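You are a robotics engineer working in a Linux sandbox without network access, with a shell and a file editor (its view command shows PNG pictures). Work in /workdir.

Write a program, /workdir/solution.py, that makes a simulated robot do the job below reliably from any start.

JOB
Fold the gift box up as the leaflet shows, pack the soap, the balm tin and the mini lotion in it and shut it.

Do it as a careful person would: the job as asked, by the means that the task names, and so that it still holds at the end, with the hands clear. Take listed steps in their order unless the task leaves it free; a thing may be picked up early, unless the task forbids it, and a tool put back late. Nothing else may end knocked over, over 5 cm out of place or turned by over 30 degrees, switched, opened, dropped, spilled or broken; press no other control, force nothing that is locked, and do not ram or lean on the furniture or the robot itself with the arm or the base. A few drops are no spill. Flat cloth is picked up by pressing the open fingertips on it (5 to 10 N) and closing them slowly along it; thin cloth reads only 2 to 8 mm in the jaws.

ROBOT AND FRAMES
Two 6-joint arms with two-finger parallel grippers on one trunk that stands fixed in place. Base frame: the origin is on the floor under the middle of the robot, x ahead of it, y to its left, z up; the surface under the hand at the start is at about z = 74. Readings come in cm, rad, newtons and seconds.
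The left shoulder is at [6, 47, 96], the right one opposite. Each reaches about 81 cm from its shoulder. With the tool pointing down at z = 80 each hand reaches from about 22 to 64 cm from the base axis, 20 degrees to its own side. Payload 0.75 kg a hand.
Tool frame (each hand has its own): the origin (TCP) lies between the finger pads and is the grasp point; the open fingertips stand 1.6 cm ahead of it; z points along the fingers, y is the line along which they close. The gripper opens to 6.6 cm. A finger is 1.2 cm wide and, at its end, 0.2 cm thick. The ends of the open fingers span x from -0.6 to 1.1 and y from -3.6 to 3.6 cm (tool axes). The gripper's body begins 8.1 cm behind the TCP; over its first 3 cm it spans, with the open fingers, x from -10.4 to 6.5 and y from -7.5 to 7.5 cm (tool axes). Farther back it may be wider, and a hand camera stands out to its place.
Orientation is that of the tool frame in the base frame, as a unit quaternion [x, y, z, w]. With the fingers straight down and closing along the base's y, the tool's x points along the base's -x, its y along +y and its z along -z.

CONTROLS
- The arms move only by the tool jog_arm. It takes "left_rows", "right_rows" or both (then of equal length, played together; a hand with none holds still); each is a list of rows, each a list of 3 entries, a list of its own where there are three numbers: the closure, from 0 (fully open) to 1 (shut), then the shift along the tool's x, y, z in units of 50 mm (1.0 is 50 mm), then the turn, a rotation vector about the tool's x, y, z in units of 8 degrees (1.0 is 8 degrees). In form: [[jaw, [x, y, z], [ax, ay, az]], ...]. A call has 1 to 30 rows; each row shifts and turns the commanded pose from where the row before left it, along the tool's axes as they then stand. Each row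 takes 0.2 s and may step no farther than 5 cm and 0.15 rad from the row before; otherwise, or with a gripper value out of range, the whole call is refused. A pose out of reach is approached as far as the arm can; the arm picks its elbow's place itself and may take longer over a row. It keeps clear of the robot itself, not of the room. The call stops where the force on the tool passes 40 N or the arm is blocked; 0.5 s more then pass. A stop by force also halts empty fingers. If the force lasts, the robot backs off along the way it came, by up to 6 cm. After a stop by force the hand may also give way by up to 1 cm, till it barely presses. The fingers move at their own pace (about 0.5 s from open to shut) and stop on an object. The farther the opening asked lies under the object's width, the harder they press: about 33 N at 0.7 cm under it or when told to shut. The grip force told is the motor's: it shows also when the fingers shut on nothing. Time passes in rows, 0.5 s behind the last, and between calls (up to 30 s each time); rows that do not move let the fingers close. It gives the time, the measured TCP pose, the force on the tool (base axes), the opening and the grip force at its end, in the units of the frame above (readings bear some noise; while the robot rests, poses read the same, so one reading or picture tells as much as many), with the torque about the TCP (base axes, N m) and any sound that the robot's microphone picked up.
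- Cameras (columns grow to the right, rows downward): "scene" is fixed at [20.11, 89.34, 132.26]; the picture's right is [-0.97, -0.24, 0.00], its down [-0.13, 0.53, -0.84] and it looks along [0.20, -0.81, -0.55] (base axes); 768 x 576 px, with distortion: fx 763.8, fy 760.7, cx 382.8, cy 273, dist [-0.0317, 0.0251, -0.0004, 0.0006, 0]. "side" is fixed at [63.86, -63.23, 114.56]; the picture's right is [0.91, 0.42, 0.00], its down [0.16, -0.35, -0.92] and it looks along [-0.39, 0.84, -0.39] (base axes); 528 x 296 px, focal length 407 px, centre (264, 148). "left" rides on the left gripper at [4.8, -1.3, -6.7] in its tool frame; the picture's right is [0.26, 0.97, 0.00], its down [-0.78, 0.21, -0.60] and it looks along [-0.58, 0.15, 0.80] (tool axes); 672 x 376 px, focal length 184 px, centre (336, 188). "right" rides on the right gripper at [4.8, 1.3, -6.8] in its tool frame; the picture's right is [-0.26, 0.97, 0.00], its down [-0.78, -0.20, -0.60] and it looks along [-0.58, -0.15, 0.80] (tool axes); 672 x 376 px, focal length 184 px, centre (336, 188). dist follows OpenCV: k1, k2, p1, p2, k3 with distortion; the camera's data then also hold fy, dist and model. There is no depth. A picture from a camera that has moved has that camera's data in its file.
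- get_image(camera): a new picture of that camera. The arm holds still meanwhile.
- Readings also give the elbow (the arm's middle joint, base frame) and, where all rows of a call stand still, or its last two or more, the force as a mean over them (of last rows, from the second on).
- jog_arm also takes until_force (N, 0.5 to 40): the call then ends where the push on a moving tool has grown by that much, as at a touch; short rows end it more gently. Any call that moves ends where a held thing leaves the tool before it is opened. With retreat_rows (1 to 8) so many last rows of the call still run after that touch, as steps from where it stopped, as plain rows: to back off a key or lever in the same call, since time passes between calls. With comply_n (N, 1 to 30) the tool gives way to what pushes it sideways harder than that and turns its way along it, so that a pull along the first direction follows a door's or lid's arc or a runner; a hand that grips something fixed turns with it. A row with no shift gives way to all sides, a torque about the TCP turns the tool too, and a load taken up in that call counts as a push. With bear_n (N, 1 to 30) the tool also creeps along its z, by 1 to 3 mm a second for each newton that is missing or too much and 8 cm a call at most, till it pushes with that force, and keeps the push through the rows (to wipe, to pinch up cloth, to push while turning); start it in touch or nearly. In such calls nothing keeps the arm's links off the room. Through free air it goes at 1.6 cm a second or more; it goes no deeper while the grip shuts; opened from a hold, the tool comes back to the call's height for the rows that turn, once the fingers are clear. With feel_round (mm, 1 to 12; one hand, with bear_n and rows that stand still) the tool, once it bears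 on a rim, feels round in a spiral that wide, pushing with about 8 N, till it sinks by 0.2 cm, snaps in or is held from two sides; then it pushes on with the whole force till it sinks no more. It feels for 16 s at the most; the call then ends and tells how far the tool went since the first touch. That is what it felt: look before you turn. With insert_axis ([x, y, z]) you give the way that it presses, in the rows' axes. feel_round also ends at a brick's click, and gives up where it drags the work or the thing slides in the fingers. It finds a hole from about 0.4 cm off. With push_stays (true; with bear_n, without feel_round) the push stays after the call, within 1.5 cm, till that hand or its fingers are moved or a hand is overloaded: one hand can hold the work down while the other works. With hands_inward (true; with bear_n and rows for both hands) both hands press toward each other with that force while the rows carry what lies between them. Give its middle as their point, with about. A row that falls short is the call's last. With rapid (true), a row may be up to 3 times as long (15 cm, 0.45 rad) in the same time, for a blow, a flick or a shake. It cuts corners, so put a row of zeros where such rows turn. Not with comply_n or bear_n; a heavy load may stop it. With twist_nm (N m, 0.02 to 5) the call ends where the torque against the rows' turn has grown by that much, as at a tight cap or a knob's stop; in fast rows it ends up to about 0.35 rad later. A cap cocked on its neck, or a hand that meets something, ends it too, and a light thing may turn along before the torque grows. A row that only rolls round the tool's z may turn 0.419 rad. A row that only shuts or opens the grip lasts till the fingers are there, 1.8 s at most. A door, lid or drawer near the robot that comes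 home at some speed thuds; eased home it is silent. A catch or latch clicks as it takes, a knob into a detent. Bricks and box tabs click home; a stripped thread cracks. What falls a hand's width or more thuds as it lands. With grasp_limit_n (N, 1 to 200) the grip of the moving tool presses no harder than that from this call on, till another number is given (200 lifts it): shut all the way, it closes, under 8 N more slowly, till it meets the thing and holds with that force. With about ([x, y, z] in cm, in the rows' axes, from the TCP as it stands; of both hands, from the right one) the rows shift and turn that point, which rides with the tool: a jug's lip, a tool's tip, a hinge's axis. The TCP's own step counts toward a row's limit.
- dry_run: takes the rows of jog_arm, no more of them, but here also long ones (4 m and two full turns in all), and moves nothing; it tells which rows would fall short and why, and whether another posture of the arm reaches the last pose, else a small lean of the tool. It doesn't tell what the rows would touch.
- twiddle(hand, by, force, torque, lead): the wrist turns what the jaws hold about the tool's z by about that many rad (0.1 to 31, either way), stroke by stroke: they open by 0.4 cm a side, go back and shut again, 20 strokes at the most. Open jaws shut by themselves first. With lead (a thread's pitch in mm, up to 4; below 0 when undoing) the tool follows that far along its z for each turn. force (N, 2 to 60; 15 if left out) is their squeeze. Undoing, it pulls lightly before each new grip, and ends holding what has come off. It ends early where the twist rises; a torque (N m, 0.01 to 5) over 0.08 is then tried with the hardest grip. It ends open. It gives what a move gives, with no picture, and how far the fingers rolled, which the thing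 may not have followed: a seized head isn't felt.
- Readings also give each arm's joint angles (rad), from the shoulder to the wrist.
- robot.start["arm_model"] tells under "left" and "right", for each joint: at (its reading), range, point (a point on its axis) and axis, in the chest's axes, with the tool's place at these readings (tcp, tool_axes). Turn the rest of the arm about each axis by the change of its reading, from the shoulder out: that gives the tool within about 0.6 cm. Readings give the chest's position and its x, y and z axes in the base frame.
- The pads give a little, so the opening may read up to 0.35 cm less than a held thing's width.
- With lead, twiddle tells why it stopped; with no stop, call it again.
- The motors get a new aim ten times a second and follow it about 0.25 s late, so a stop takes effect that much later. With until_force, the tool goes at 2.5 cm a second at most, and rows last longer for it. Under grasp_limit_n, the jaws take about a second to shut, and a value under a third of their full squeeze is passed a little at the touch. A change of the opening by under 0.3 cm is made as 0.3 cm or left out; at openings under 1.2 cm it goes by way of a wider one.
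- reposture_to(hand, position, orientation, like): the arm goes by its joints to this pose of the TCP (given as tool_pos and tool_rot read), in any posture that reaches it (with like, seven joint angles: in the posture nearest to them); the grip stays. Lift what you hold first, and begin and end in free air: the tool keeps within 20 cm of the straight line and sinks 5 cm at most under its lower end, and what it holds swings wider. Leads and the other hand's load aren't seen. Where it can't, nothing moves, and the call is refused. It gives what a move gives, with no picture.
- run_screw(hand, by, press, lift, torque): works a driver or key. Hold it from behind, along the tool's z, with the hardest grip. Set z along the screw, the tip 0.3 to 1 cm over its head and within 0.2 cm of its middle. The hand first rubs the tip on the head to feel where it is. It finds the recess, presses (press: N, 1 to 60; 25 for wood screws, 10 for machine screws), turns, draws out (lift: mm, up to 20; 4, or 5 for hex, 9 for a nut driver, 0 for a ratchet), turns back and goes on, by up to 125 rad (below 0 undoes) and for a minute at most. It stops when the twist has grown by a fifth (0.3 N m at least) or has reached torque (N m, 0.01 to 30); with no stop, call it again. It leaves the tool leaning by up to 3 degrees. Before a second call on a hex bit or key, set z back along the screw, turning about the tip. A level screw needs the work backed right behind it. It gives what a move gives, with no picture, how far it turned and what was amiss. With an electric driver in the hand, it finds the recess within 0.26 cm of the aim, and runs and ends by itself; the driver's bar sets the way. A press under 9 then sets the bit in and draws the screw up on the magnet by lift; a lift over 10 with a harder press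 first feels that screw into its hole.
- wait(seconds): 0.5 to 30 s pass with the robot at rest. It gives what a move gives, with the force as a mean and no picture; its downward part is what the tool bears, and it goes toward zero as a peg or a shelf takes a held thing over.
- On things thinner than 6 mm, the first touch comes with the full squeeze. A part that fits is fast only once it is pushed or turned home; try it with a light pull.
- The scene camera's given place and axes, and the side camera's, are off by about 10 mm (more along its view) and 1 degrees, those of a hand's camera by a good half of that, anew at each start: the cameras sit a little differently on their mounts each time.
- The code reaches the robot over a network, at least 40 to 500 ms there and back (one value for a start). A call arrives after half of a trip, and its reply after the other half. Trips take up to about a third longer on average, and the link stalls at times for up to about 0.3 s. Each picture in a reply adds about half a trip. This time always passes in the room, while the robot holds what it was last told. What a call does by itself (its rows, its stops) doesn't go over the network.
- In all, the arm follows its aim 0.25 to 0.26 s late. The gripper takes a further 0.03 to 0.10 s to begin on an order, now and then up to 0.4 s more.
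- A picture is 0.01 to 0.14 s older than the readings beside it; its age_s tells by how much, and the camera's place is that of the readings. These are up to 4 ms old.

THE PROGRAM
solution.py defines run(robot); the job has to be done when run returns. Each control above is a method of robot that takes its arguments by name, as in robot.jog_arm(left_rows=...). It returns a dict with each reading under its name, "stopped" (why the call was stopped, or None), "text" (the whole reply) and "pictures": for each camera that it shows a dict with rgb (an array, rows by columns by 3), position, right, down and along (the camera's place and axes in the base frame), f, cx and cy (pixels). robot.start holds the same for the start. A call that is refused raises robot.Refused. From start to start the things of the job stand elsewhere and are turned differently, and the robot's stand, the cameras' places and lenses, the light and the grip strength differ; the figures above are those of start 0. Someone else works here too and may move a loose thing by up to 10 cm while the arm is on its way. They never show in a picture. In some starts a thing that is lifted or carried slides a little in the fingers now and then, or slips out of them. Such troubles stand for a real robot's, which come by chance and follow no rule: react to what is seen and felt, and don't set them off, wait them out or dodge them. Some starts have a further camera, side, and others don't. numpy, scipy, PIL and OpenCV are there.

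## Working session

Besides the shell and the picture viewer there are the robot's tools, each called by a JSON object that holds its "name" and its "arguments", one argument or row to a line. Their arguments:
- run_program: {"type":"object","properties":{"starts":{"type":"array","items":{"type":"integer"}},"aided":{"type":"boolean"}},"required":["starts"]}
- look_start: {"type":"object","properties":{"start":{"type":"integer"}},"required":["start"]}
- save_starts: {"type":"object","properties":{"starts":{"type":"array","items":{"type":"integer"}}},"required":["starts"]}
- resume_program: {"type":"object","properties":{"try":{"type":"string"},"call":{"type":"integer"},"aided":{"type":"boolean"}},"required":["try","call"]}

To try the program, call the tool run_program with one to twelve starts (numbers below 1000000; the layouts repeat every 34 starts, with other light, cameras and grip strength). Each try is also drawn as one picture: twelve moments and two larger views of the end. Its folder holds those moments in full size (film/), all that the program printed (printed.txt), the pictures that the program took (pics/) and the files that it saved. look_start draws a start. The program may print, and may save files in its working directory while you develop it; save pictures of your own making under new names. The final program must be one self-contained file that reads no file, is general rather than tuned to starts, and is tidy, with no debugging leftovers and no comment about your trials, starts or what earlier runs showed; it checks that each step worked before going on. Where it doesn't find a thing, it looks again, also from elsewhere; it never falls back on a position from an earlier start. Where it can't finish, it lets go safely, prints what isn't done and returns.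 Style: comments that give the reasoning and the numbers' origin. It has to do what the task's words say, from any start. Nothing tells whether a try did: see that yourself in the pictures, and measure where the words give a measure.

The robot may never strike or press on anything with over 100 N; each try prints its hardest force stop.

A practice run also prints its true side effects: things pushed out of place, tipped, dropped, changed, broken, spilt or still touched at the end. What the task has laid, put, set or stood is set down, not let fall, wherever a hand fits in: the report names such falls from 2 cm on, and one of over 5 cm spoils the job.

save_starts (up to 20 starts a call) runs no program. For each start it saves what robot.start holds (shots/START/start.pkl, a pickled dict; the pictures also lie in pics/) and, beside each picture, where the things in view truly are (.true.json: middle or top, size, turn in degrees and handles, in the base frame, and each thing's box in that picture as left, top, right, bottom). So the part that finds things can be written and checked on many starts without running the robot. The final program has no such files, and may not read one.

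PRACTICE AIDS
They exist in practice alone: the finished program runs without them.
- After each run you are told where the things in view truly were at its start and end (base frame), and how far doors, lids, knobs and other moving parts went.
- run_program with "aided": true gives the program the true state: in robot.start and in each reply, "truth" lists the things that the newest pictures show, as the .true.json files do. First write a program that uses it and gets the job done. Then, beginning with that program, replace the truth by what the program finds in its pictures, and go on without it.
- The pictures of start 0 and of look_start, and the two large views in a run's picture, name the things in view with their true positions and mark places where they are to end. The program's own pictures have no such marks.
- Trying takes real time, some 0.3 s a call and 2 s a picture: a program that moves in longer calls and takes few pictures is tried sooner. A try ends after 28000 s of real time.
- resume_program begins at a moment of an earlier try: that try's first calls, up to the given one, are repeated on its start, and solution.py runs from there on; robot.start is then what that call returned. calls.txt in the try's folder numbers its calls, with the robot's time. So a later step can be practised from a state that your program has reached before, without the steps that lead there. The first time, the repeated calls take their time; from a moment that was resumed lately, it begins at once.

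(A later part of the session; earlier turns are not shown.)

```bash
cd /workdir && cat src/5_job.py; cat dev/debug.py; cat dev/mk; cat dev/lg; cat dev/mall
```

```text
# ---------------------------------------------------------------------------------------- packing and shutting

class Job(Folder):
    # Side by side, each with its length along X. They leave room for a finger beside each, and keep 1 cm from the
    # side walls and the front wall, where the wings and the flap come down.
    PLACES = {'soap': (-3.6, -1.4), 'tin': (4.3, -1.4), 'lotion': (1, 3.7)}
    GRIP = 0.7      # height of the fingertips over what a thing lies on
    # For things at the end of the reach, the mildest first: the hand's lean along the thing and across it, and a
    # skew of the jaws, which turn the thing as they shut.
    GRIPS = sorted(itertools.product(range(-40, 41, 8), range(-12, 13, 6), range(-24, 25, 12)),
                   key=lambda grip: np.abs(grip) @ (1, 3, 1.5))

    def locate(self, name):
        """The middle of a thing's top and its heading: by the scene camera, else by a hand's, from place to place."""
        left, right = self.arms
        for arm, x, y in ((None, 0, 0), (right, 38, -8), (left, 36, 16), (right, 48, -20), (right, 32, -30),
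                          (left, 44, 30), (right, 34, 2)):
            if arm:
                self.park(left if arm is right else right)
                self.up(arm, 18)
                arm.travel(V(x, y, 92), DOWN, TIP, OPEN)
                self.go(settle=True)
            found = find_good(self.picture(arm.hand if arm else 'scene'), name, V(44, -6, BOARD), 36)
            if found:
                return found
        raise Stuck(f'the {name} is not to be seen')

    def lies_packed(self, name, top, yaw):
        length, width, _ = GOODS[name][0]
        c, s = abs(cosd(yaw - self.world.yaw)), abs(sind(yaw - self.world.yaw))
        half = V(length, width) / 2 if name == 'tin' else V(length * c + width * s, length * s + width * c) / 2
        middle = ((top - self.origin) @ self.B)[:2]
        return all(middle - half > (-7.9, -5.7)) and all(middle + half < (7.9, 7.2))

    def bare_spot(self):
        """Bare table that both hands reach, with as much room round it as a thing and the open fingers need."""
        views = [top_view(cam, cam['tone'], V(38, 0, TABLE), 22, 0.5) for cam in map(self.picture, ('scene', 'right'))]
        bare = np.any([is_table(cv2.blur(tone, (3, 3))) for tone, _ in views], 0)
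        room, cells = cv2.distanceTransform(bare.astype(np.uint8), cv2.DIST_L2, 5) * 0.5, views[0][1]
        left, right = (np.linalg.norm((cells - shoulder)[..., :2], axis=2) for shoulder in SHOULDER.values())
        score = np.minimum(room, 6) - 0.02 * right - 9 * ((left > 57) | (right > 63) | (cells[..., 0] < 30))
        return cells.reshape(-1, 3)[score.argmax()]

    def plan(self, arm, name, top, yaw, goal):
        """The most upright grip that reaches both the thing and the goal: the hand's orientation at each, or None."""
        def reaches(point, R):
            return arm.reaches(point, R) and arm.reaches(point + 7 * EZ, R)

        def bearing(point):
            return math.degrees(math.atan2(*(point - SHOULDER[arm.hand])[1::-1]))

        def twist(point, R):
            return abs(arm.solve(point, R)[5])

        low, into_box = top - 1.5 * EZ, goal[2] > TABLE
        for along, across, skew in self.GRIPS[:1] if into_box else self.GRIPS:
            if (GOODS[name][0][1] + 1.2 * abs(sind(skew))) / cosd(skew) > OPEN - 1:
                continue
            pairs = []
            for heading in range(0, 360, 30) if name == 'tin' else (yaw, yaw + 180):
                pick = rz(heading + skew) @ rot(EX, across) @ rot(EY, along) @ DOWN
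                puts = ([self.B @ DOWN, self.B @ rz(180) @ DOWN] if into_box
                        else [rz(bearing(goal) - bearing(top)) @ pick])
                pairs += [(pick, put) for put in puts if reaches(low, pick) and reaches(goal + EZ, put)]
            if pairs:
                return min(pairs, key=lambda pair: twist(low, pair[0]) + twist(goal + EZ, pair[1]))
        return None

    def hover(self, arm, name, top, yaw, goal):
        """Go over a thing and look till it lies as expected. Gives the point under it and the plan for the grip."""
        for _ in range(3):
            plan = self.plan(arm, name, top, yaw, goal)
            if plan is None:
                break
            self.over(arm, (top + 4 * EZ - self.origin) @ self.B, self.B.T @ plan[0], TIP, OPEN)
            cam, under = self.picture(arm.hand), V(*top[:2], BOARD)
            found = find_good(cam, name, under, 12)
            if found is None:
                break
            tone = top_view(cam, cam['tone'], V(*found[0][:2], TABLE), 5, 0.5)[0]
            under[2] = TABLE + CARD if is_red(tone).mean() > 0.3 else TABLE if is_table(tone).mean() > 0.3 else BOARD
            was, (top, yaw) = top, find_good(cam, name, under, 12) or found
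            plan = self.plan(arm, name, top, yaw, goal)
            if plan and norm((top - was)[:2]) < 1.5:
                return V(*top[:2], under[2]), *plan
        raise Bumped(f'the {name} is elsewhere')

    def carry(self, arm, name, top, yaw, goal):
        """Take a thing across its width and set it down at goal, low all the way in case it slips out."""
        under, pick, put = self.hover(arm, name, top, yaw, goal)
        width = GOODS[name][0][1]
        grip = EZ * max(self.GRIP, 0.2 + abs(pick[2, 1]) * OPEN / 2 + abs(pick[2, 0]) * 0.6)
        height = TABLE + (6.9 if arm is self.left else 5)       # 1.2 cm over the walls, or the other things
        here, there = ((point + grip - self.origin) @ self.B for point in (under, goal))
        self.over(arm, here, self.B.T @ pick, TIP, OPEN, 0)
        self.to(arm, opening=0, n=4)
        self.go()
        if not -0.7 < arm.width - width < 1.2:
            raise Bumped(f'the {name} is not in the hand')
        self.up(arm, height - TABLE)
        arm.travel(V(*goal[:2], height), put)
        self.go(settle=True)
        if arm is self.left:        # it may lie off the middle in the fingers
            tips = self.base(self.at(arm, measured=True))
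            found = find_good(self.picture(arm.hand), name, tips - grip, 3)
            there[0] -= (found[0] - tips) @ self.B[:, 0] if found else 0
        self.over(arm, there + 0.5 * EZ, self.B.T @ put, TIP, None, 0)
        self.to(arm, there, force=-2 * EZ)
        self.go()
        self.to(arm, opening=arm.width + 0.9, n=3)
        self.up(arm, 10)
        self.go()

    def pack_good(self, name):
        """Only the right hand reaches the board and only the left one stands upright over the box: they relay."""
        left, right = self.arms
        found = None
        for _ in range(10):
            try:
                found = found or self.locate(name)
                if self.lies_packed(name, *found):
                    return
                place = self.base((*self.PLACES[name], CARD))
                arm = left if self.plan(left, name, *found, place) else right
                self.park(right if arm is left else left)
                goal = place if arm is left else self.bare_spot()
                self.carry(arm, name, *found, goal)
                found = find_good(self.picture(arm.hand), name, goal, 6)
            except Bumped:
                found = None
                self.let_go()
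                self.look_at_lid()
        raise Stuck(f'the {name} is not in the box')

    def pack(self):
        self.present(39, 17.5, 15)      # leaves bare table before it
        self.release(self.right)
        self.go()
        self.look_at_lid()
        for name in GOODS:
            self.pack_good(name)

    # ---- shutting. Angles are the lid's against the table: 0 is wide open, 180 shut.

    @staticmethod
    def on_lid(angle, radius, gap=0):
        """A point over the lid's outside. The back wall rises with the lid till it meets its ears, at 87."""
        return (V(0, HALF_Y, CARD / 2) + rot(EX, min(angle, 87)) @ EY * BACK
                + rot(EX, angle) @ V(0, radius, -CARD / 2 - gap))

    def push_lid(self, angle, start, back=0, n=2):
        """The left hand's front finger on the lid, ever nearer its crease, which leaves room for the right hand."""
        radius = np.interp(angle, (50, 145), (11.5, 5.3))
        R = rot(EX, -np.interp(angle, (50, 90, 150, 168), (52, 44, 44, 38))) @ DOWN
        force = rot(EX, angle) @ EZ * np.interp(angle, (start, 90), (0, 20)) / radius - EY * back
        self.to(self.left, self.on_lid(angle, radius), R, TIP - EY * np.sign(R[1, 1]) * 3.5, force, n=n)

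    def push_flap(self, lid, flap, radius, force, gap=0, n=2):
        Q = rot(EX, lid + flap)
        self.to(self.right, self.on_lid(lid, LID, -CARD / 2) + Q @ V(0, radius, -CARD / 2 - gap),
                tip=TIP - EX * np.interp(lid + flap, (215, 235), (0, 0.6)), force=Q @ EZ * force, n=n)

    def shut_lid(self, _):
        left, right = self.arms
        start, flap = self.world.angle('back_wall') + self.world.angle('lid'), self.world.angle('flap')
        R = rot(EX, -52) @ DOWN
        self.over(left, self.on_lid(start, 16, 2.5), R, TIP - EY * np.sign(R[1, 1]) * 3.5, OPEN, 21)
        self.to(left, self.on_lid(start, 11.5, 2))
        self.go(settle=True)
        R = lean(-10, -45)
        self.over(right, (0, -6.55, 5.8), R, lowest_tip(R), 0)
        self.to(right, (0, -6.55, 4.95), force=-18 * EZ)     # on the front wall, against the push on the lid
        self.go()
        for angle in np.linspace(start, 144, 13):
            self.push_lid(angle, start)
            self.to(right, force=(0, np.interp(angle, (start, 90, 120, 144), (1, 5, 5, 1)), -18), n=2)
        self.go()
        self.to(right)
        self.to(right, (0, -10, 7), n=3)
        self.go()
        self.push_lid(155, start, n=5)
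        self.to(right, (0, -11, 11))
        self.go(settle=True)
        self.push_flap(155, flap, 2.8, 0, gap=1.2, n=None)
        self.go(settle=True)
        for share in np.linspace(0, 1, 6):      # the flap is bent past square, so that it clears the front wall
            self.push_flap(155, flap + (106 - flap) * share, 2.7, 5 * share)
            self.push_lid(155, start, 3.5 * share)
        self.go()
        for angle, radius in ((159, 2.4), (163, 1.9), (166, 1.4)):
            self.push_flap(angle, 104, radius, 6, n=3)
            self.push_lid(angle, start, 4, n=3)
        self.go()
        self.to(right, (0, -8, 8))
        self.push_lid(166, start, n=3)
        self.to(right, (0, -7.5, 10))
        self.to(right, self.on_lid(166, 11.3, 1.2), tip=lowest_tip(R))
        self.go()
        self.to(right, self.on_lid(166, 11.3))
        self.go()
        self.to(right, self.on_lid(180, 11.5), force=-5 * EZ, n=8)
        self.to(left, self.at(left) + (0, 1, 1.5), n=4)
        self.go()
        self.robot.wait(seconds=5)
        self.up(right, 12)
        self.up(left, 14)
        self.go()
        for crease, angle in (('back_wall', 88), ('lid', 90), ('flap', 88)):
            self.world.folded(crease, angle, 3)
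        self.park(right)
        self.overlook()
        self.look(1, 3, lid=(0, 96))

    def shut(self):
        self.park(self.right)
        self.look_at_lid()
        self.repeat('the lid is not shut', 1, lambda: self.world.angle('back_wall') + self.world.angle('lid') > 176,
                    self.shut_lid)

    def clear(self):
        self.park(self.left, 22)
        self.park(self.right)

    STEPS = ('survey', 'place_blank', 'raise_sides', 'fold_ears', 'crease_front', 'roll_front', 'raise_back',
             'fold_lid_tabs', 'pack', 'shut', 'clear')


def run(robot):
    job = Job(robot)
    for k, step in enumerate(job.STEPS):
        try:
            getattr(job, step)()
        except (Stuck, Bumped, robot.Refused) as trouble:
            job.let_go()
            print(f'Stopped: {trouble}. Not done: {", ".join(job.STEPS[k:])}.')
            return
    print('The box is folded, packed and shut.')


# ================================================================ development only
import sys, pickle, base64
np.set_printoptions(precision=2, suppress=True, linewidth=200)
_log = open('log.txt', 'w')
def log(*a): print(*a, file=_log, flush=True)
RESUME = None
D = dict(calls=0, T={}, t0=None, step=0, text='', t=0)
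def _short(n): return 'gw' if n == 'far_wing' else ''.join(w[0] for w in n.split('_'))
_f = lambda v, d=1: ','.join(f'{x:.{d}f}' for x in v)
class Spy:
    def __init__(s, r): s.r, s.start, s.Refused = r, r.start, r.Refused; s.note(r.start)
    def note(s, r):
        D['t'] = r.get('t', D['t'])
        for t in D['T'].values(): t['old'] = 1
        for t in r.get('truth') or []:
            D['T'][t['name'].replace('gift box ', '').replace('right', 'far').replace('left', 'near').replace('lid wing', 'wing').replace('tuck ', '').replace('lid flap', 'flap').replace('balm ', '').replace('mini ', '').replace(' ', '_')] = dict(t)
    def __getattr__(s, n):
        def call(**k):
            r = getattr(s.r, n)(**k); D['calls'] += 1; s.note(r); D['last'] = r if n != 'get_image' else D.get('last')
            D['text'] += ' '.join(l for l in r['text'].split('\n') if l and not l.startswith(('t:', 't ', 'left_', 'right_', 'chest', 'left joints', 'right joints', 'stops so'))) if n != 'get_image' else ''
            return r
        return call
def _truth(j):
    T = D['T']
    if 'gift_box' not in T: return ''
    b = T['gift_box']; e = V(*b['centre'][:2], b['yaw']) - V(*j.origin[:2], j.world.yaw)
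    if D['t0'] is not None: e -= D['t0']
    return _f(e) + (f" T{b['tilt']}" if b['tilt'] else '') + ' ' + ' '.join(f"{_short(n)}={t['now']:.0f}" + '?' * t.get('old', 0) for n, t in sorted(T.items()) if 'now' in t and abs(t['now']) > 2.5)
def _who():
    f = sys._getframe(2); names = []
    while f and len(names) < 2:
        if f.f_code.co_name not in ('act', '<lambda>', '_go', '_look', '_repeat', 'repeat', 'fold'): names.append(f.f_code.co_name)
        f = f.f_back
    return '<'.join(names)
_go0, _look0, _repeat0, _fit0, _find0, _pg0 = Hands.go, Hands.look, Folder.repeat, World.fit, find_good, Job.pack_good
def _go(s, settle=False):
    arms = [a for a in s.arms if a.rows]; who = _who(); goal = {a: a.meant for a in arms}; err = ''
    try: return _go0(s, settle)
    except Bumped as e: err = f' BUMPED {e}'; raise
    finally:
        if arms and (err or D['text'] or not who.startswith(('over<', 'park', 'overlook', 'calibrate'))):
            out = f"#{D['calls']} {who}"
            for a in arms:
                now = s.at(a, measured=True); p, R = a.pose(goal[a])
                out += f" {a.hand[0]} {_f(now)} e {_f(now - (p + R @ a.tip - s.origin) @ s.B)} F {_f(V(*D['last'][a.hand + '_contact_force']) @ s.B, 0)}" + (f" w{a.width:.2f}" if a.width < 6.4 else '')
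            log(out, '|', _truth(s), D['text'][:300], err)
        D['text'] = ''
def _fit(w, cam, *a):
    ok = _fit0(w, cam, *a); D['fits'] = D.get('fits', '') + (cam['name'][0].upper() if ok else cam['name'][0] + '!'); return ok
def _look(s, *a, **k):
    D['fits'] = ''; _save(s, 'look', (a, k))
    try: _look0(s, *a, **k)
    finally:
        W = s.world; T = D['T']; bad = [f"{_short(n)}{W.angle(n) - T[n]['now']:+.0f}" for n in CREASES if n in T and not T[n].get('old') and abs(W.angle(n) - T[n]['now']) > 4]
        log(f"#{D['calls']} LOOK {D['fits']} at {_f((*s.origin[:2], W.yaw))}", ' '.join(f'{_short(n)}={W.angle(n):.0f}' for n in (k or CREASES) if k or abs(W.angle(n)) > 2.5), 'OFF ' + ' '.join(bad) if bad else '', '|', _truth(s))
def _findgood(cam, name, around, span):
    r = _find0(cam, name, around, span); t = D['T'].get(name)
    log(f"#{D['calls']} FIND {name} {cam['name']} span {span} z {around[2]:.1f}", 'none' if r is None else f'{_f(r[0])} yaw {r[1]:.0f}', f"| {_f(V(*t['centre']) - V(*(D['t0'][:2] if D['t0'] is not None else (0, 0)), 0))} yaw {t['yaw']} T{t.get('tilt')}{'?' * t.get('old', 0)}" if t else '')
    return r
def _save(j, tag, more=None):
    W = j.world
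    pickle.dump(dict(x=W.x, P=W.P, mount=W.mount, cal=W.calibrating, arms=[{k: v for k, v in a.__dict__.items() if k != 'world'} for a in j.arms], origin=j.origin, B=j.B,
                     pinch=j.pinching and j.pinching.hand, D={k: v for k, v in D.items() if k != 'last'}, more=more), open(f"{tag}{D['calls']}.pkl", 'wb'))
def _repeat(s, what, tries, done, act):
    def act2(k): _save(s, 'w'); log(f"-- #{D['calls']} t={D['t']:.0f} try {k}: {what}"); return act(k)
    return _repeat0(s, what, tries, done, act2)
def _pg(s, name): _save(s, 'w'); log(f"-- #{D['calls']} t={D['t']:.0f} pack {name}"); return _pg0(s, name)
Hands.go, Hands.look, Folder.repeat, World.fit, find_good, Job.pack_good = _go, _look, _repeat, _fit, _findgood, _pg
STOP = None
def run(robot):
    import traceback
    if RESUME:
        S = pickle.loads(base64.b64decode(RESUME)); D.update(S['D']); robot = Spy(robot)
        job = Job.__new__(Job); W = job.world = World.__new__(World); W.x, W.P, W.mount, W.calibrating = S['x'], S['P'], S['mount'], S['cal']
        job.robot, job.origin, job.B = robot, S['origin'], S['B']; job.left, job.right = job.arms = [Arm.__new__(Arm), Arm.__new__(Arm)]
        for a, d in zip(job.arms, S['arms']): a.__dict__.update(d, world=W)
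        job.pinching = S['pinch'] and getattr(job, S['pinch'])
    else:
        robot = Spy(robot); job = Job(robot)
    for k, step in list(enumerate(job.STEPS))[D['step']:]:
        if step == STOP: break
        D['step'] = k; _save(job, 'w'); log(f"== #{D['calls']} t={D['t']:.0f} {step}")
        try:
            getattr(job, step)()
            if step == 'survey':
                x = job.world.x
                if 'gift_box' in D['T']: D['t0'] = V(*D['T']['gift_box']['centre'][:2], 0) - V(*job.origin[:2], 0)
                log('cal', D['fits'], np.degrees(x[:6]).round(1), np.degrees(x[15:21]).round(1), D['t0'], _f((*job.origin[:2], job.world.yaw)))
        except (Stuck, Bumped, robot.Refused) as trouble:
            log('STOPPED', step, repr(trouble), [f'{f.name}:{f.lineno}' for f in traceback.extract_tb(trouble.__traceback__)][-4:]); job.let_go(); print('stopped at', step, trouble); return
    log('FINISHED', f"t={D['t']:.0f}", _truth(job)); print('finished')
#!/usr/bin/env python3
"""mk [final] [runs/X/wN.pkl] [stop=step] [extra.py]: build solution.py"""
import sys,glob,base64,os
os.chdir('/workdir'); s=''.join(open(f).read() for f in sorted(glob.glob('src/*.py')))
if 'final' not in sys.argv:
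    s+=open('dev/debug.py').read()
    for a in sys.argv[1:]:
        if a.endswith('.pkl'): s=s.replace('RESUME = None','RESUME = %r'%base64.b64encode(open(a,'rb').read()).decode())
        if a.startswith('stop='): s=s.replace('STOP = None','STOP = %r'%a[5:])
        if a.endswith('.py'): s+=open(a).read()
open('solution.py','w').write(s); compile(s,'solution.py','exec')
#!/bin/bash
# lg [n] : last run's log, constant angles left out
cat ${2:-$(/workdir/dev/L)}/log.txt | sed -E 's/(fbe|ffe|nbe|nfe|fs|ns|fw)=(8[7-9]|9[0-2]) //g; s/iw=(9[7-9]|10[0-2]) //; s/wt=(7[7-9]|8[0-2]) //' | tail -n ${1:-200} | cut -c1-260
#!/bin/bash
cd /workdir; (python3 dev/mock2.py $(seq 0 16) -p "$@" > /tmp/m1.txt &  python3 dev/mock2.py $(seq 17 33) -p "$@" > /tmp/m2.txt; wait); cat /tmp/m1.txt /tmp/m2.txt > /tmp/m.txt; python3 dev/msum.py
```

```bash
cd /workdir && cat dev/mock2.py; ls runs | tail -8
```

```text
"""offline kinematic check of src/*: python3 dev/mock2.py start [start..] [-v]; prints margins that are small"""
import sys,os,pickle,math,glob,numpy as np; sys.path.insert(0,'/workdir/dev')
os.chdir('/workdir')
from geom import truth
from scipy.spatial import cKDTree
def boxpts(x0,x1,y0,y1,h0,h1,d=1.2):
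    g=[np.linspace(a,b,max(2,int(abs(b-a)/d)+2)) for a,b in((x0,x1),(y0,y1),(h0,h1))]
    P=np.stack(np.meshgrid(*g),-1).reshape(-1,3); m=np.zeros(len(P),bool)
    for i in range(3): m|=(P[:,i]==g[i][0])|(P[:,i]==g[i][-1])
    P=P[m]; P[:,2]=1.6-P[:,2]; return P
BODY=np.vstack([boxpts(-3,3.5,-7.6,7.6,9.7,13),boxpts(4.8,6.5,-2.2,2.2,8.2,10.5),boxpts(-11,-6,-2.2,2.2,11.2,16),boxpts(-3.5,3.5,-3.5,3.5,13,24)])
import functools
@functools.lru_cache(None)
def cloud(w):
    F=[(.25+sx*(.6+.315*min(h,7.3)),sy*(w/2+(.105*h if k==0 else .2+.424*h)),1.6-h) for h in np.arange(0,9.7,.8) for sx in(-1,0,1) for sy in(-1,1) for k in(0,1)]
    return np.vstack([BODY,np.clip(F,[-9,-7.6,-20],[9,7.6,9])])
src=''.join(open(f).read() for f in sorted(glob.glob('src/*.py')))
lim=4 if '-v' in sys.argv else 2 if '-m' in sys.argv else 1.2
only=[a[2:] for a in sys.argv if a.startswith('--')]
NAMES={'soap':'soap','tin':'balm tin','lotion':'mini lotion'}
for st in [a for a in sys.argv[1:] if a[0]!='-']:
    M={}; exec(compile(src,'src','exec'),M); T=truth(int(st)); start=pickle.load(open(f'shots/{st}/start.pkl','rb')); trace={'left':[],'right':[]}; top={}; V=M['V']; rz=M['rz']; cur={'step':'','held':None}; worst={}
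    T.setdefault('leaflet',__import__('json').load(open('dev/leaflets.json'))[st if st!='6' else '17']); d_=V(*T['soap']['centre'])-T['mini lotion']['centre']
    T.setdefault('parts board',dict(centre=[*(V(*T['soap']['centre'])-d_/2)[:2],74.4],size=[14,25.6,.8],yaw=math.degrees(math.atan2(d_[1],d_[0]))+90))
    oa=M['Arm'].aim; og=M['Hands'].go
    def aim(s,q):
        n=len(s.rows); oa(s,q); trace[s.hand]+=[(q,s.opening)]*(len(s.rows)-n); top[s.hand]=max(top.get(s.hand,0),s.command[1])
    def boxdist(c,it): e=np.abs((c-it['centre'])@rz(it['yaw']))-np.array(it['size'])/2; return np.linalg.norm(np.maximum(e,0),axis=1).min()
    def go(s,settle=False):
        n=max(map(len,trace.values())); m={}; idx={}; f=sys._getframe(1); who=[]
        while len(who)<2 and f:
            if f.f_code.co_name not in('<lambda>','repeat','fold'): who.append(f'{f.f_code.co_name}:{f.f_lineno}')
            f=f.f_back
        def mn(k,v):
            if v<m.get(k,99): m[k]=v; idx[k]=f'{i}/{n}'
        for i in range(n if not only or cur['step'] in only else 0):
            C={}
            for A in s.arms:
                t=trace[A.hand]; q,w=t[min(i,len(t)-1)] if t else (A.meant,A.opening); p,R=A.pose(q); c=C[A.hand]=p+cloud(round(w,1))@R.T; h=A.hand[0]
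                if not t: continue
                mn(h+'ext',60.6-np.linalg.norm(p-19.98*R[:,2]-M['SHOULDER'][A.hand])+.5); mn(h+'q4',math.degrees(min(q[4],2.2-q[4]))/10); mn(h+'q35',(175-math.degrees(np.abs(q[[3,5]]).max()))/5)
                mn(h+'plat',np.maximum(c[:,0]-17,c[:,2]-83.3).min()-.6); mn(h+'tab',c[:len(BODY),2].min()-74)
                for n_ in('soap','balm tin','mini lotion','parts board'):
                    if n_ in T and (cur['step'] not in('pack','shut')): mn(h+n_[:4],boxdist(c,T[n_])+.5)
                    elif n_ in T: mn(h+n_[:4],boxdist(c[:len(BODY)],T[n_])+.5)
                L=T['leaflet']; l=(c-L['centre'])@rz(L['yaw']+90)
                mn(h+'leaf',np.linalg.norm(np.maximum(np.c_[((c[:,2]-74)*.7-9.65-l[:,0])*.82,np.abs(l[:,1])-21,c[:,2]-100.5],0),axis=1).min()-1)
            dd=cKDTree(C['left']).query(C['right'])[0]; 
            if dd.min()<m.get('gg',99): where=f'{i}/{n}',((C['right'][dd.argmin()]-s.origin)@s.B).round()
            mn('gg',dd.min())
        for t in trace.values(): t.clear()
        for h in top: m[h[0]+'q1']=70-math.degrees(top[h])+.7
        top.clear()
        if cur['step'] not in('survey',) and 'parts board' in T:
            card=np.vstack([M['RIM'][M['OWNER']==k]@R.T+t for k,(R,t) in enumerate(s.world.poses(s.world.x).values())]); m['card']=boxdist(card,T['parts board'])+.7
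        bad={k:round(float(v),1) for k,v in m.items() if v<lim}
        if bad and (not only or cur['step'] in only): print(st,cur['step'],*who,bad,*[idx.get(k,'') for k in bad],*(where[1:] if 'gg' in bad else ()))
        return og(s,settle)
    REST=dict(side=85,ear=88,wing=87,flap=60,front_wall=34,back_wall=42,lid=90)
    def look(s,cm=0,deg=0,**d):
        for k,(lo,hi) in d.items():
            r=[v for n,v in REST.items() if k.endswith(n)][0]
            s.world.folded(k,90 if k=='front_wall' and lo>20 else 6 if hi<30 else 65 if hi==84 else r,1)
        s.origin,s.B=s.world.box()
    def find(w,cam,*a):
        b=T['gift box']; w.put((*b['centre'][:2],74),b['yaw']); return True
    def find_good(cam,name,around,span):
        t=T[NAMES[name]]; return (V(*t['centre'][:2],around[2]+M['GOODS'][name][0][2]),t['yaw']+(0 if t['size'][0]>t['size'][1] else 90)) if span!=3 else None
    oc=M['Job'].carry
    def carry(s,arm,name,top_,yaw,goal):
        pl=s.plan(arm,name,top_,yaw,goal)
        if '-p' in sys.argv: print(st,'carry',arm.hand,name,top_.round(1),'->',goal.round(1),None if pl is None else (round(math.degrees(math.asin(pl[0][2,0]))),round(math.degrees(math.asin(pl[0][2,1])))))
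        cur['held']=(arm,M['GOODS'][name][0][1]); t=T[NAMES[name]]; oc(s,arm,name,top_,yaw,goal); cur['held']=None
        d=pl[1]@pl[0].T; t['centre']=[*goal[:2],goal[2]+1.1]; t['yaw']+=math.degrees(math.atan2(d[1,0],d[0,0]))
    def top_view(cam,image,centre,span,step):
        _,cells=otv(dict(p=V(0,0,200),R=np.diag([1.,-1,-1]),cx=0,cy=0,f=1),np.zeros((4,4),np.float32),centre,span,step); P=cells.reshape(-1,3); j=jobs[0]
        def on(it): return (np.abs((P-it['centre'])@rz(it['yaw']))[:,:2]<np.array(it['size'][:2])/2).all(1)
        b=(P-j.origin)@j.B; red=(np.abs(b[:,0])<9)&(b[:,1]>-7.4)&(b[:,1]<22); tone=np.tile(V(0,-.1,100),(len(P),1)); tone[on(T['parts board'])|(P[:,0]<31)]=0,.05,100; tone[red]=0,.4,50
        return tone.reshape(cells.shape).astype(np.float32),cells
    otv=M['top_view']; M['top_view']=top_view
    M['Hands'].look=look; M['World'].find_box=find; M['World'].fit=lambda *a:True; M['Arm'].aim=aim; M['Hands'].go=go; M['Hands'].picture=lambda s,n:{'tone':0}; M['find_good']=find_good; M['Job'].carry=carry
    class Robot:
        Refused=KeyError
        def jog_arm(r,**k):
            d=dict(start,stopped=None,text='click')
            for A in jobs[0].arms:
                q=A.meant*M['JOINT_SIGNS'][A.hand]; d[A.hand+'_joint angles']=[q[0],q[1],0,*q[2:]]
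                d[A.hand+'_gripper_width']=max(A.opening,cur['held'][1] if cur['held'] and cur['held'][0] is A else 0)
            return d
        def wait(r,**k): return r.jog_arm()
    r=Robot(); r.start=start; jobs=[M['Job'](r)]
    def let_go(s): raise
    M['Hands'].let_go=let_go
    try:
        for cur['step'] in jobs[0].STEPS: getattr(jobs[0],cur['step'])()
    except Exception as e:
        import traceback; print(st,'EXC',repr(e),[f.name+':'+str(f.lineno) for f in traceback.extract_tb(e.__traceback__)][1:])
run32: rest 85 seen after 143 max; run33: dwell does NOT raise set (checking why)
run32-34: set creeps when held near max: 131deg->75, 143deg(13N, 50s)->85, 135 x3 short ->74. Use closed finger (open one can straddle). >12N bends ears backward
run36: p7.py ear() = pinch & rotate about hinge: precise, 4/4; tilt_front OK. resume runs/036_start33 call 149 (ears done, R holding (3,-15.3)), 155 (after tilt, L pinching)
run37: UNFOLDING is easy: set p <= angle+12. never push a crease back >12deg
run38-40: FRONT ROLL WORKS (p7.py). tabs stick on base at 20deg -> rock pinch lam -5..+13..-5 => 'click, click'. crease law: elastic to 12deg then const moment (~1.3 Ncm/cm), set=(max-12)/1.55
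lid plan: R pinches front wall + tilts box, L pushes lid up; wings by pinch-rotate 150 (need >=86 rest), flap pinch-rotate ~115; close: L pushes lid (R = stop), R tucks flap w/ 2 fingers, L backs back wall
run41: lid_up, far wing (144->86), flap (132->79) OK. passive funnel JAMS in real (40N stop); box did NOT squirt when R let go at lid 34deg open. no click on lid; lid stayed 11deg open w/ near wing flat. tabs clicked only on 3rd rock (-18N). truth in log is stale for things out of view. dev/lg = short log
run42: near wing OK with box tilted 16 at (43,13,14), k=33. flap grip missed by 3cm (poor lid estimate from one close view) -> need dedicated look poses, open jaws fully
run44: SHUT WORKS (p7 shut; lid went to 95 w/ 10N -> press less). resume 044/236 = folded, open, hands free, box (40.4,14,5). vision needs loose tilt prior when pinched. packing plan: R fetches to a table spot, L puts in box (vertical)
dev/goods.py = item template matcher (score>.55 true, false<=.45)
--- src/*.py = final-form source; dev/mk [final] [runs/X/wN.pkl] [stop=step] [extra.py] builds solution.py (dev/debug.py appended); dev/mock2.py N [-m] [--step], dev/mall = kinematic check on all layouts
040_start33
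041_start33
042_start33
043_start33
044_start33
045_start23
045_start33
045_start8
```

```bash
cd /workdir && dev/lg 70 runs/045_start33; echo; dev/lg 45 runs/045_start8
```

```text
#72 drag<act2 l -0.2,12.1,10.0 e -0.2,0.1,-0.0 F -1,-0,-1 w0.00 r -5.9,-14.0,9.6 e -0.2,0.1,-0.4 F 0,1,-2 w0.00 | 1.2,-0.4,-4.0   
#74 LOOK SL at 41.1,19.6,0.8   | 0.1,0.0,0.2 
-- #74 t=101 try 4: the blank does not slide into reach
#79 drag<act2 l -0.2,12.2,0.1 e -0.2,0.2,-0.2 F -2,2,10 w0.00 r -6.2,-14.8,0.2 e -0.2,-0.3,-0.1 F -2,-3,12 w0.00 | 0.1,0.0,0.2   
#80 drag<act2 l 0.1,12.1,0.1 e 0.1,0.1,-0.2 F 3,-1,-0 w0.00 r -6.1,-14.7,0.2 e -0.1,-0.2,-0.0 F -0,-1,11 w0.00 | 0.9,-0.2,-3.0   
#81 drag<act2 l -0.2,12.0,9.8 e -0.2,-0.0,-0.2 F -0,0,-2 w0.00 r -5.8,-14.1,9.7 e -0.1,-0.1,-0.3 F -0,1,-2 w0.00 | 0.9,-0.3,-3.0   
#83 LOOK SL at 40.8,19.7,1.9   | 0.1,0.0,0.1 
== #83 t=111 raise_sides
-- #83 t=111 try 0: the far side does not stay folded
#86 hold<act2 r -0.9,-6.2,0.4 e 0.1,-0.2,0.1 F -4,-7,26 w0.00 | 0.1,0.2,0.1   
#90 butt<pry l 13.6,-1.9,-0.3 e -0.2,0.1,-0.1 F -6,3,4 | 0.1,0.2,0.1   
#91 butt<pry l 14.3,-1.6,-0.4 e 0.4,0.4,-0.2 F 9,-0,2 w4.99 | -0.0,0.3,0.1   
#92 butt<pry l 13.7,-1.3,-0.3 e 0.7,0.7,-0.3 F 11,1,3 w4.15 | -0.2,0.4,1.1   
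#93 pry<act2 l 12.8,-0.8,1.3 e -0.1,0.5,-0.5 F 16,-0,-3 w4.20 r -1.1,-5.8,0.3 e -0.1,0.2,0.0 F -8,-1,23 w0.00 | -0.5,0.5,3.1 fs=18  
#94 pry<act2 l 14.0,-1.7,0.6 e -0.2,-0.4,-0.1 F 5,-3,-3 r -1.1,-5.9,0.3 e -0.1,0.1,-0.0 F -0,-1,24 w0.00 | -0.5,0.5,3.1 fs=5  
#96 LOOK SL at 40.4,20.2,5.2 fs=7  | -0.0,0.1,-0.2 fs=5
#97 scoop<act2 l 14.4,1.1,-0.1 e 0.1,0.1,-0.1 F 4,-3,-3 | -0.0,0.1,-0.2 fs=5  
#98 scoop<act2 l 10.7,1.5,3.7 e 0.7,0.5,0.3 F 8,-0,-1 | -0.2,0.2,0.8 fs=63  
#100 LOOK SL at 40.1,20.3,6.4 fs=64  | 0.0,0.1,-0.4 fs=64
#101 overbend<act2 l 6.1,1.2,3.7 e 0.5,0.2,1.0 F 3,4,14 w0.43 | -0.5,0.2,2.6 fs=119  
#103 overbend<act2 l 11.5,0.7,8.5 e -0.2,0.3,-0.5 F -1,0,0 w0.00 | -0.4,0.3,2.6 fs=65 stopped in row 13 (left hand): the held thing left the tool; the commanded pose is now the measured one  BUMPED stopped in row 13 (left hand): the held thing left the tool; t
#105 let_go<raise_side l 12.5,2.8,19.7 e -0.1,0.1,-0.3 F 1,0,-2 w1.49 | -0.4,0.3,2.6 fs=65  
#107 let_go<raise_side r -2.4,-7.8,18.1 e 0.3,1.0,6.1 F 1,1,-2 w1.49 | -0.6,0.3,1.6 fs=65  
#110 LOOK SL at 39.5,20.6,8.7 fs=64  | 0.1,-0.0,-0.7 fs=65
-- #110 t=179 try 1: the far side does not stay folded
#113 hold<act2 r -1.1,-5.3,1.4 e -0.1,0.7,1.1 F -1,-1,2 w0.00 | 0.1,-0.0,-0.7 fs=65  
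#116 overbend<act2 l 4.5,0.5,2.3 e -1.1,-0.5,-0.4 F 2,-1,0 w0.00 | -4.6,-0.5,-4.7 fs=96  
#118 overbend<act2 l 12.0,0.3,9.4 e 0.3,-0.1,0.4 F 0,-1,-3 w0.00 | -5.4,-0.5,-5.7 fs=81  
#122 let_go<look l 13.1,2.3,20.3 e 0.2,-0.0,0.3 F -0,-0,-2 w1.49 | -5.4,-0.5,-5.7 fs=81  
#124 let_go<look r -2.1,-7.4,18.1 e 0.4,1.1,6.1 F -1,-0,-2 w1.49 | -5.4,-0.5,-5.7 fs=81  
#128 LOOK s!l!SL at 34.0,20.1,3.3 fs=82  | 0.0,-0.1,-0.3 fs=81
-- #128 t=233 try 0: the near side does not stay folded
#129 over<hold l -10.9,8.6,9.5 e 0.6,-0.4,0.5 F 2,-0,-0 r -0.4,-27.2,18.7 e 0.6,-21.2,16.1 F -2,-3,1 w0.00 | 0.0,-0.1,-0.3 fs=81 left hand out of reach, approached as far as the arm can: row 10 (row 10: the arm would meet the robot's body; short by 0.5 cm and 
#131 let_go<raise_side l -11.6,11.6,20.2 e -0.1,-0.1,0.2 F 0,-1,-1 | 0.0,-0.1,-0.3 fs=81?  
#133 let_go<raise_side r -4.3,-42.3,41.8 e -3.8,-14.2,18.2 F -5,-2,-3 w1.49 | 0.0,-0.1,-0.3 fs=81 right hand out of reach, approached as far as the arm can: row 11 (row 11: joint 5 at its end (1 is at the shoulder); short by 1.1 cm and 0.0 rad)  BUMPED out of 
#137 LOOK SL at 34.0,20.1,3.3 fs=81  | 0.0,-0.0,-0.3 fs=81
-- #137 t=247 try 1: the near side does not stay folded
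#138 over<hold r -4.7,-42.1,41.9 e -3.7,-36.1,39.3 F -2,-1,-2 w1.49 | 0.0,-0.0,-0.3 fs=81 right hand out of reach, approached as far as the arm can: row 1 (row 1: joint 5 at its end (1 is at the shoulder); short by 1.8 cm and 0.087 rad)  BUMPED out of reach
#143 LOOK SL at 34.0,20.1,3.3 fs=81  | 0.0,-0.0,-0.3 fs=81
-- #143 t=251 try 2: the near side does not stay folded
#144 over<hold r -4.5,-42.1,41.6 e -3.5,-36.1,39.0 F -2,-2,-1 w0.00 | 0.0,-0.0,-0.3 fs=81 right hand out of reach, approached as far as the arm can: row 1 (row 1: joint 5 at its end (1 is at the shoulder); short by 1.9 cm and 0.105 rad)  BUMPED out of reach
#149 LOOK SL at 34.0,20.1,3.3 fs=81  | 0.0,-0.0,-0.3 fs=81
-- #149 t=255 try 3: the near side does not stay folded
#150 over<hold r -4.3,-42.2,41.3 e -3.3,-36.2,38.7 F -3,-0,-1 w0.00 | 0.0,-0.0,-0.3 fs=81 right hand out of reach, approached as far as the arm can: row 1 (row 1: joint 5 at its end (1 is at the shoulder); short by 1.8 cm and 0.087 rad)  BUMPED out of reach
#155 LOOK SL at 34.0,20.1,3.3 fs=81  | 0.0,-0.0,-0.3 fs=81
-- #155 t=260 try 4: the near side does not stay folded
#156 over<hold r -4.2,-42.1,41.0 e -3.2,-36.1,38.4 F -1,-0,1 w0.00 | 0.0,-0.0,-0.3 fs=81 right hand out of reach, approached as far as the arm can: row 1 (row 1: joint 5 at its end (1 is at the shoulder); short by 1.7 cm and 0.105 rad)  BUMPED out of reach
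#161 LOOK SL at 34.0,20.1,3.3 fs=81  | 0.0,-0.0,-0.3 fs=81
-- #161 t=264 try 5: the near side does not stay folded
#162 over<hold r -4.1,-42.2,40.8 e -3.1,-36.2,38.2 F -2,-1,1 w0.00 | 0.0,-0.0,-0.3 fs=81 right hand out of reach, approached as far as the arm can: row 1 (row 1: joint 5 at its end (1 is at the shoulder); short by 1.9 cm and 0.105 rad)  BUMPED out of reach
#167 LOOK SL at 34.0,20.1,3.3 fs=81  | 0.1,-0.0,-0.3 fs=81
-- #167 t=268 try 6: the near side does not stay folded
#168 over<hold r -4.0,-42.2,40.5 e -3.0,-36.2,37.9 F -0,0,2 w0.00 | 0.1,-0.0,-0.3 fs=81 right hand out of reach, approached as far as the arm can: row 1 (row 1: joint 5 at its end (1 is at the shoulder); short by 1.9 cm and 0.105 rad)  BUMPED out of reach
#173 LOOK SL at 34.0,20.1,3.3 fs=81  | 0.0,-0.0,-0.3 fs=81
-- #173 t=273 try 7: the near side does not stay folded
#174 over<hold r -3.9,-42.2,40.0 e -2.9,-36.2,37.4 F -2,-1,-1 w0.00 | 0.0,-0.0,-0.3 fs=81 right hand out of reach, approached as far as the arm can: row 1 (row 1: joint 5 at its end (1 is at the shoulder); short by 1.8 cm and 0.087 rad)  BUMPED out of reach
#179 LOOK SL at 34.0,20.1,3.3 fs=81  | 0.0,-0.0,-0.3 fs=81
-- #179 t=277 try 8: the near side does not stay folded
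#180 over<hold r -3.8,-42.3,39.8 e -2.8,-36.3,37.2 F -1,-1,-0 w0.00 | 0.0,-0.0,-0.3 fs=81 right hand out of reach, approached as far as the arm can: row 1 (row 1: joint 5 at its end (1 is at the shoulder); short by 1.8 cm and 0.105 rad)  BUMPED out of reach
#185 LOOK SL at 34.0,20.1,3.3 fs=81  | 0.1,-0.0,-0.3 fs=81
-- #185 t=281 try 9: the near side does not stay folded
#186 over<hold r -3.6,-42.4,39.5 e -2.6,-36.4,36.9 F -0,-1,1 w0.00 | 0.1,-0.0,-0.3 fs=81 right hand out of reach, approached as far as the arm can: row 1 (row 1: joint 5 at its end (1 is at the shoulder); short by 1.7 cm and 0.087 rad)  BUMPED out of reach
#191 LOOK SL at 34.0,20.1,3.3 fs=81  | 0.0,-0.0,-0.3 fs=81
-- #191 t=286 try 10: the near side does not stay folded
#192 over<hold r -3.6,-42.4,39.3 e -2.6,-36.4,36.7 F 0,1,2 w0.00 | 0.0,-0.0,-0.3 fs=81 right hand out of reach, approached as far as the arm can: row 1 (row 1: joint 5 at its end (1 is at the shoulder); short by 1.7 cm and 0.105 rad)  BUMPED out of reach
#197 LOOK SL at 34.0,20.1,3.3 fs=81  | 0.0,-0.1,-0.3 fs=81
-- #197 t=290 try 11: the near side does not stay folded
#198 over<hold r -3.5,-42.5,38.6 e -2.5,-36.5,36.0 F -4,-2,-3 w0.00 | 0.0,-0.1,-0.3 fs=81 right hand out of reach, approached as far as the arm can: row 1 (row 1: joint 5 at its end (1 is at the shoulder); short by 1.7 cm and 0.087 rad)  BUMPED out of reach
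#203 LOOK SL at 34.0,20.1,3.3 fs=81  | 0.0,-0.0,-0.3 fs=81
STOPPED raise_sides Stuck('the near side does not stay folded') ['raise_side:1064', 'fold:868', '_repeat:1573', 'repeat:865']

#146 LOOK SL at 34.1,21.9,5.9 fs=81  | -0.1,-0.2,0.1 fs=81
-- #146 t=275 try 5: the near side does not stay folded
#149 hold<act2 r -0.8,-5.6,1.3 e 0.2,0.4,1.1 F 0,1,2 w0.00 | -0.1,-0.2,0.1 fs=81  
#150 over<butt l -13.5,-4.3,4.5 e 0.4,-1.3,2.3 F 1,-1,2 | -0.1,-0.2,0.1 fs=81 left hand out of reach, approached as far as the arm can: row 13 (row 13: the arm would meet the robot's body; short by 1.5 cm and 0.0 rad)  BUMPED out of reach
#152 let_go<raise_side l -10.7,-2.3,20.4 e 0.3,-0.5,0.4 F 0,1,-2 | -0.1,-0.2,0.1 fs=81  
#154 let_go<raise_side r -2.4,-7.7,18.1 e 0.4,1.0,6.1 F 0,2,-2 w1.52 | -0.1,-0.2,0.1 fs=81  
#157 LOOK SL at 34.1,21.9,5.9 fs=81  | -0.1,-0.2,0.1 fs=81
-- #157 t=292 try 6: the near side does not stay folded
#160 hold<act2 r -1.0,-5.6,1.3 e 0.0,0.4,1.1 F -0,-0,2 w0.00 | -0.1,-0.2,0.1 fs=81  
#161 over<butt l -13.8,-3.6,5.8 e 0.1,-0.6,3.6 F 0,-0,2 | -0.1,-0.2,0.1 fs=81 left hand out of reach, approached as far as the arm can: row 12 (row 12: the arm would meet the robot's body; short by 0.7 cm and 0.0 rad)  BUMPED out of reach
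#163 let_go<raise_side l -11.6,-1.3,20.4 e -0.4,-0.2,0.4 F 0,-1,-2 | -0.1,-0.2,0.1 fs=81  
#165 let_go<raise_side r -2.7,-7.5,18.0 e 0.4,1.0,6.0 F -0,1,-2 w1.48 | -0.1,-0.2,0.1 fs=81  
#168 LOOK SL at 34.1,21.9,5.9 fs=81  | -0.1,-0.2,0.1 fs=81
-- #168 t=309 try 7: the near side does not stay folded
#171 hold<act2 r -1.0,-5.6,1.3 e 0.0,0.4,1.1 F 0,1,3 w0.00 | -0.1,-0.2,0.1 fs=81  
#172 over<butt l -13.8,-3.4,5.7 e 0.1,-0.4,3.5 F 1,0,1 | -0.1,-0.2,0.1 fs=81 left hand out of reach, approached as far as the arm can: row 12 (row 12: the arm would meet the robot's body; short by 0.7 cm and 0.0 rad)  BUMPED out of reach
#174 let_go<raise_side l -11.4,-1.2,20.5 e -0.2,-0.3,0.5 F -0,-0,-3 | -0.1,-0.2,0.1 fs=81  
#176 let_go<raise_side r -2.4,-7.7,18.0 e 0.3,0.9,6.0 F 1,1,-2 w1.48 | -0.1,-0.2,0.1 fs=81  
#179 LOOK SL at 34.1,21.9,5.9 fs=81  | -0.1,-0.2,0.1 fs=81
-- #179 t=326 try 8: the near side does not stay folded
#182 hold<act2 r -1.0,-5.4,1.4 e -0.0,0.6,1.2 F -1,0,1 w0.00 | -0.1,-0.2,0.1 fs=81  
#183 over<butt l -13.7,-3.6,5.5 e 0.2,-0.6,3.3 F 1,-1,1 | -0.1,-0.2,0.1 fs=81 left hand out of reach, approached as far as the arm can: row 12 (row 12: the arm would meet the robot's body; short by 0.4 cm and 0.0 rad)  BUMPED out of reach
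#185 let_go<raise_side l -10.8,-1.3,20.3 e 0.3,-0.2,0.3 F 0,-0,-2 | -0.1,-0.2,0.1 fs=81  
#187 let_go<raise_side r -2.9,-7.5,17.8 e 0.2,0.9,5.8 F 0,0,-3 w1.48 | -0.1,-0.2,0.1 fs=81  
#190 LOOK SL at 34.1,21.9,5.9 fs=81  | -0.1,-0.2,0.1 fs=81
-- #190 t=343 try 9: the near side does not stay folded
#193 hold<act2 r -1.1,-5.5,1.3 e -0.1,0.5,1.1 F 2,0,0 w0.00 | -0.1,-0.2,0.1 fs=81  
#194 over<butt l -13.4,-4.2,4.2 e 0.4,-1.2,2.0 F 2,-1,4 | -0.1,-0.2,0.1 fs=81 left hand out of reach, approached as far as the arm can: row 13 (row 13: the arm would meet the robot's body; short by 1.0 cm and 0.0 rad)  BUMPED out of reach
#196 let_go<raise_side l -10.9,-1.7,20.5 e -0.0,-0.2,0.5 F 0,0,-3 | -0.1,-0.2,0.1 fs=81  
#198 let_go<raise_side r -2.4,-7.8,18.0 e 0.4,0.9,6.0 F 0,1,-2 w1.48 | -0.2,-0.2,0.1 fs=81  
#201 LOOK SL at 34.1,21.9,5.9 fs=81  | -0.1,-0.2,0.1 fs=81
-- #201 t=360 try 10: the near side does not stay folded
#204 hold<act2 r -1.1,-5.6,1.3 e -0.1,0.4,1.0 F -0,-0,1 w0.00 | -0.1,-0.2,0.1 fs=81  
#205 over<butt l -13.2,-3.7,3.5 e 0.6,-0.7,1.3 F -0,4,8 | -0.1,-0.2,0.1 fs=81 left hand out of reach, approached as far as the arm can: row 13 (row 13: the arm would meet the robot's body; short by 0.7 cm and 0.0 rad)  BUMPED out of reach
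#207 let_go<raise_side l -10.6,-1.3,20.3 e 0.1,-0.1,0.3 F 0,0,-3 | -0.1,-0.2,0.1 fs=81  
#209 let_go<raise_side r -2.7,-7.4,18.0 e 0.3,0.9,6.0 F 1,1,-1 w1.52 | -0.1,-0.2,0.1 fs=81  
#212 LOOK SL at 34.1,21.9,5.9 fs=81  | -0.1,-0.2,0.1 fs=81
-- #212 t=377 try 11: the near side does not stay folded
#215 hold<act2 r -1.1,-5.6,1.2 e -0.1,0.4,1.0 F -1,-2,1 w0.00 | -0.1,-0.2,0.1 fs=81  
#216 over<butt l -13.4,-4.3,4.5 e 0.4,-1.3,2.3 F 1,-1,1 | -0.1,-0.2,0.1 fs=81 left hand out of reach, approached as far as the arm can: row 13 (row 13: the arm would meet the robot's body; short by 1.5 cm and 0.0 rad)  BUMPED out of reach
#218 let_go<raise_side l -11.0,-1.9,20.6 e -0.2,-0.2,0.6 F -1,1,-2 | -0.1,-0.2,0.1 fs=81  
#220 let_go<raise_side r -2.6,-7.7,17.8 e 0.3,0.9,5.8 F 1,1,-3 w1.48 | -0.1,-0.2,0.1 fs=81  
#223 LOOK SL at 34.1,21.9,5.9 fs=81  | -0.1,-0.2,0.1 fs=81
STOPPED raise_sides Stuck('the near side does not stay folded') ['raise_side:1064', 'fold:868', '_repeat:1573', 'repeat:865']
#226 let_go<run r -4.4,-11.2,26.7 e -0.5,0.1,5.5 F 3,5,-1 w3.00 | -0.1,-0.2,0.1 fs=81  
```

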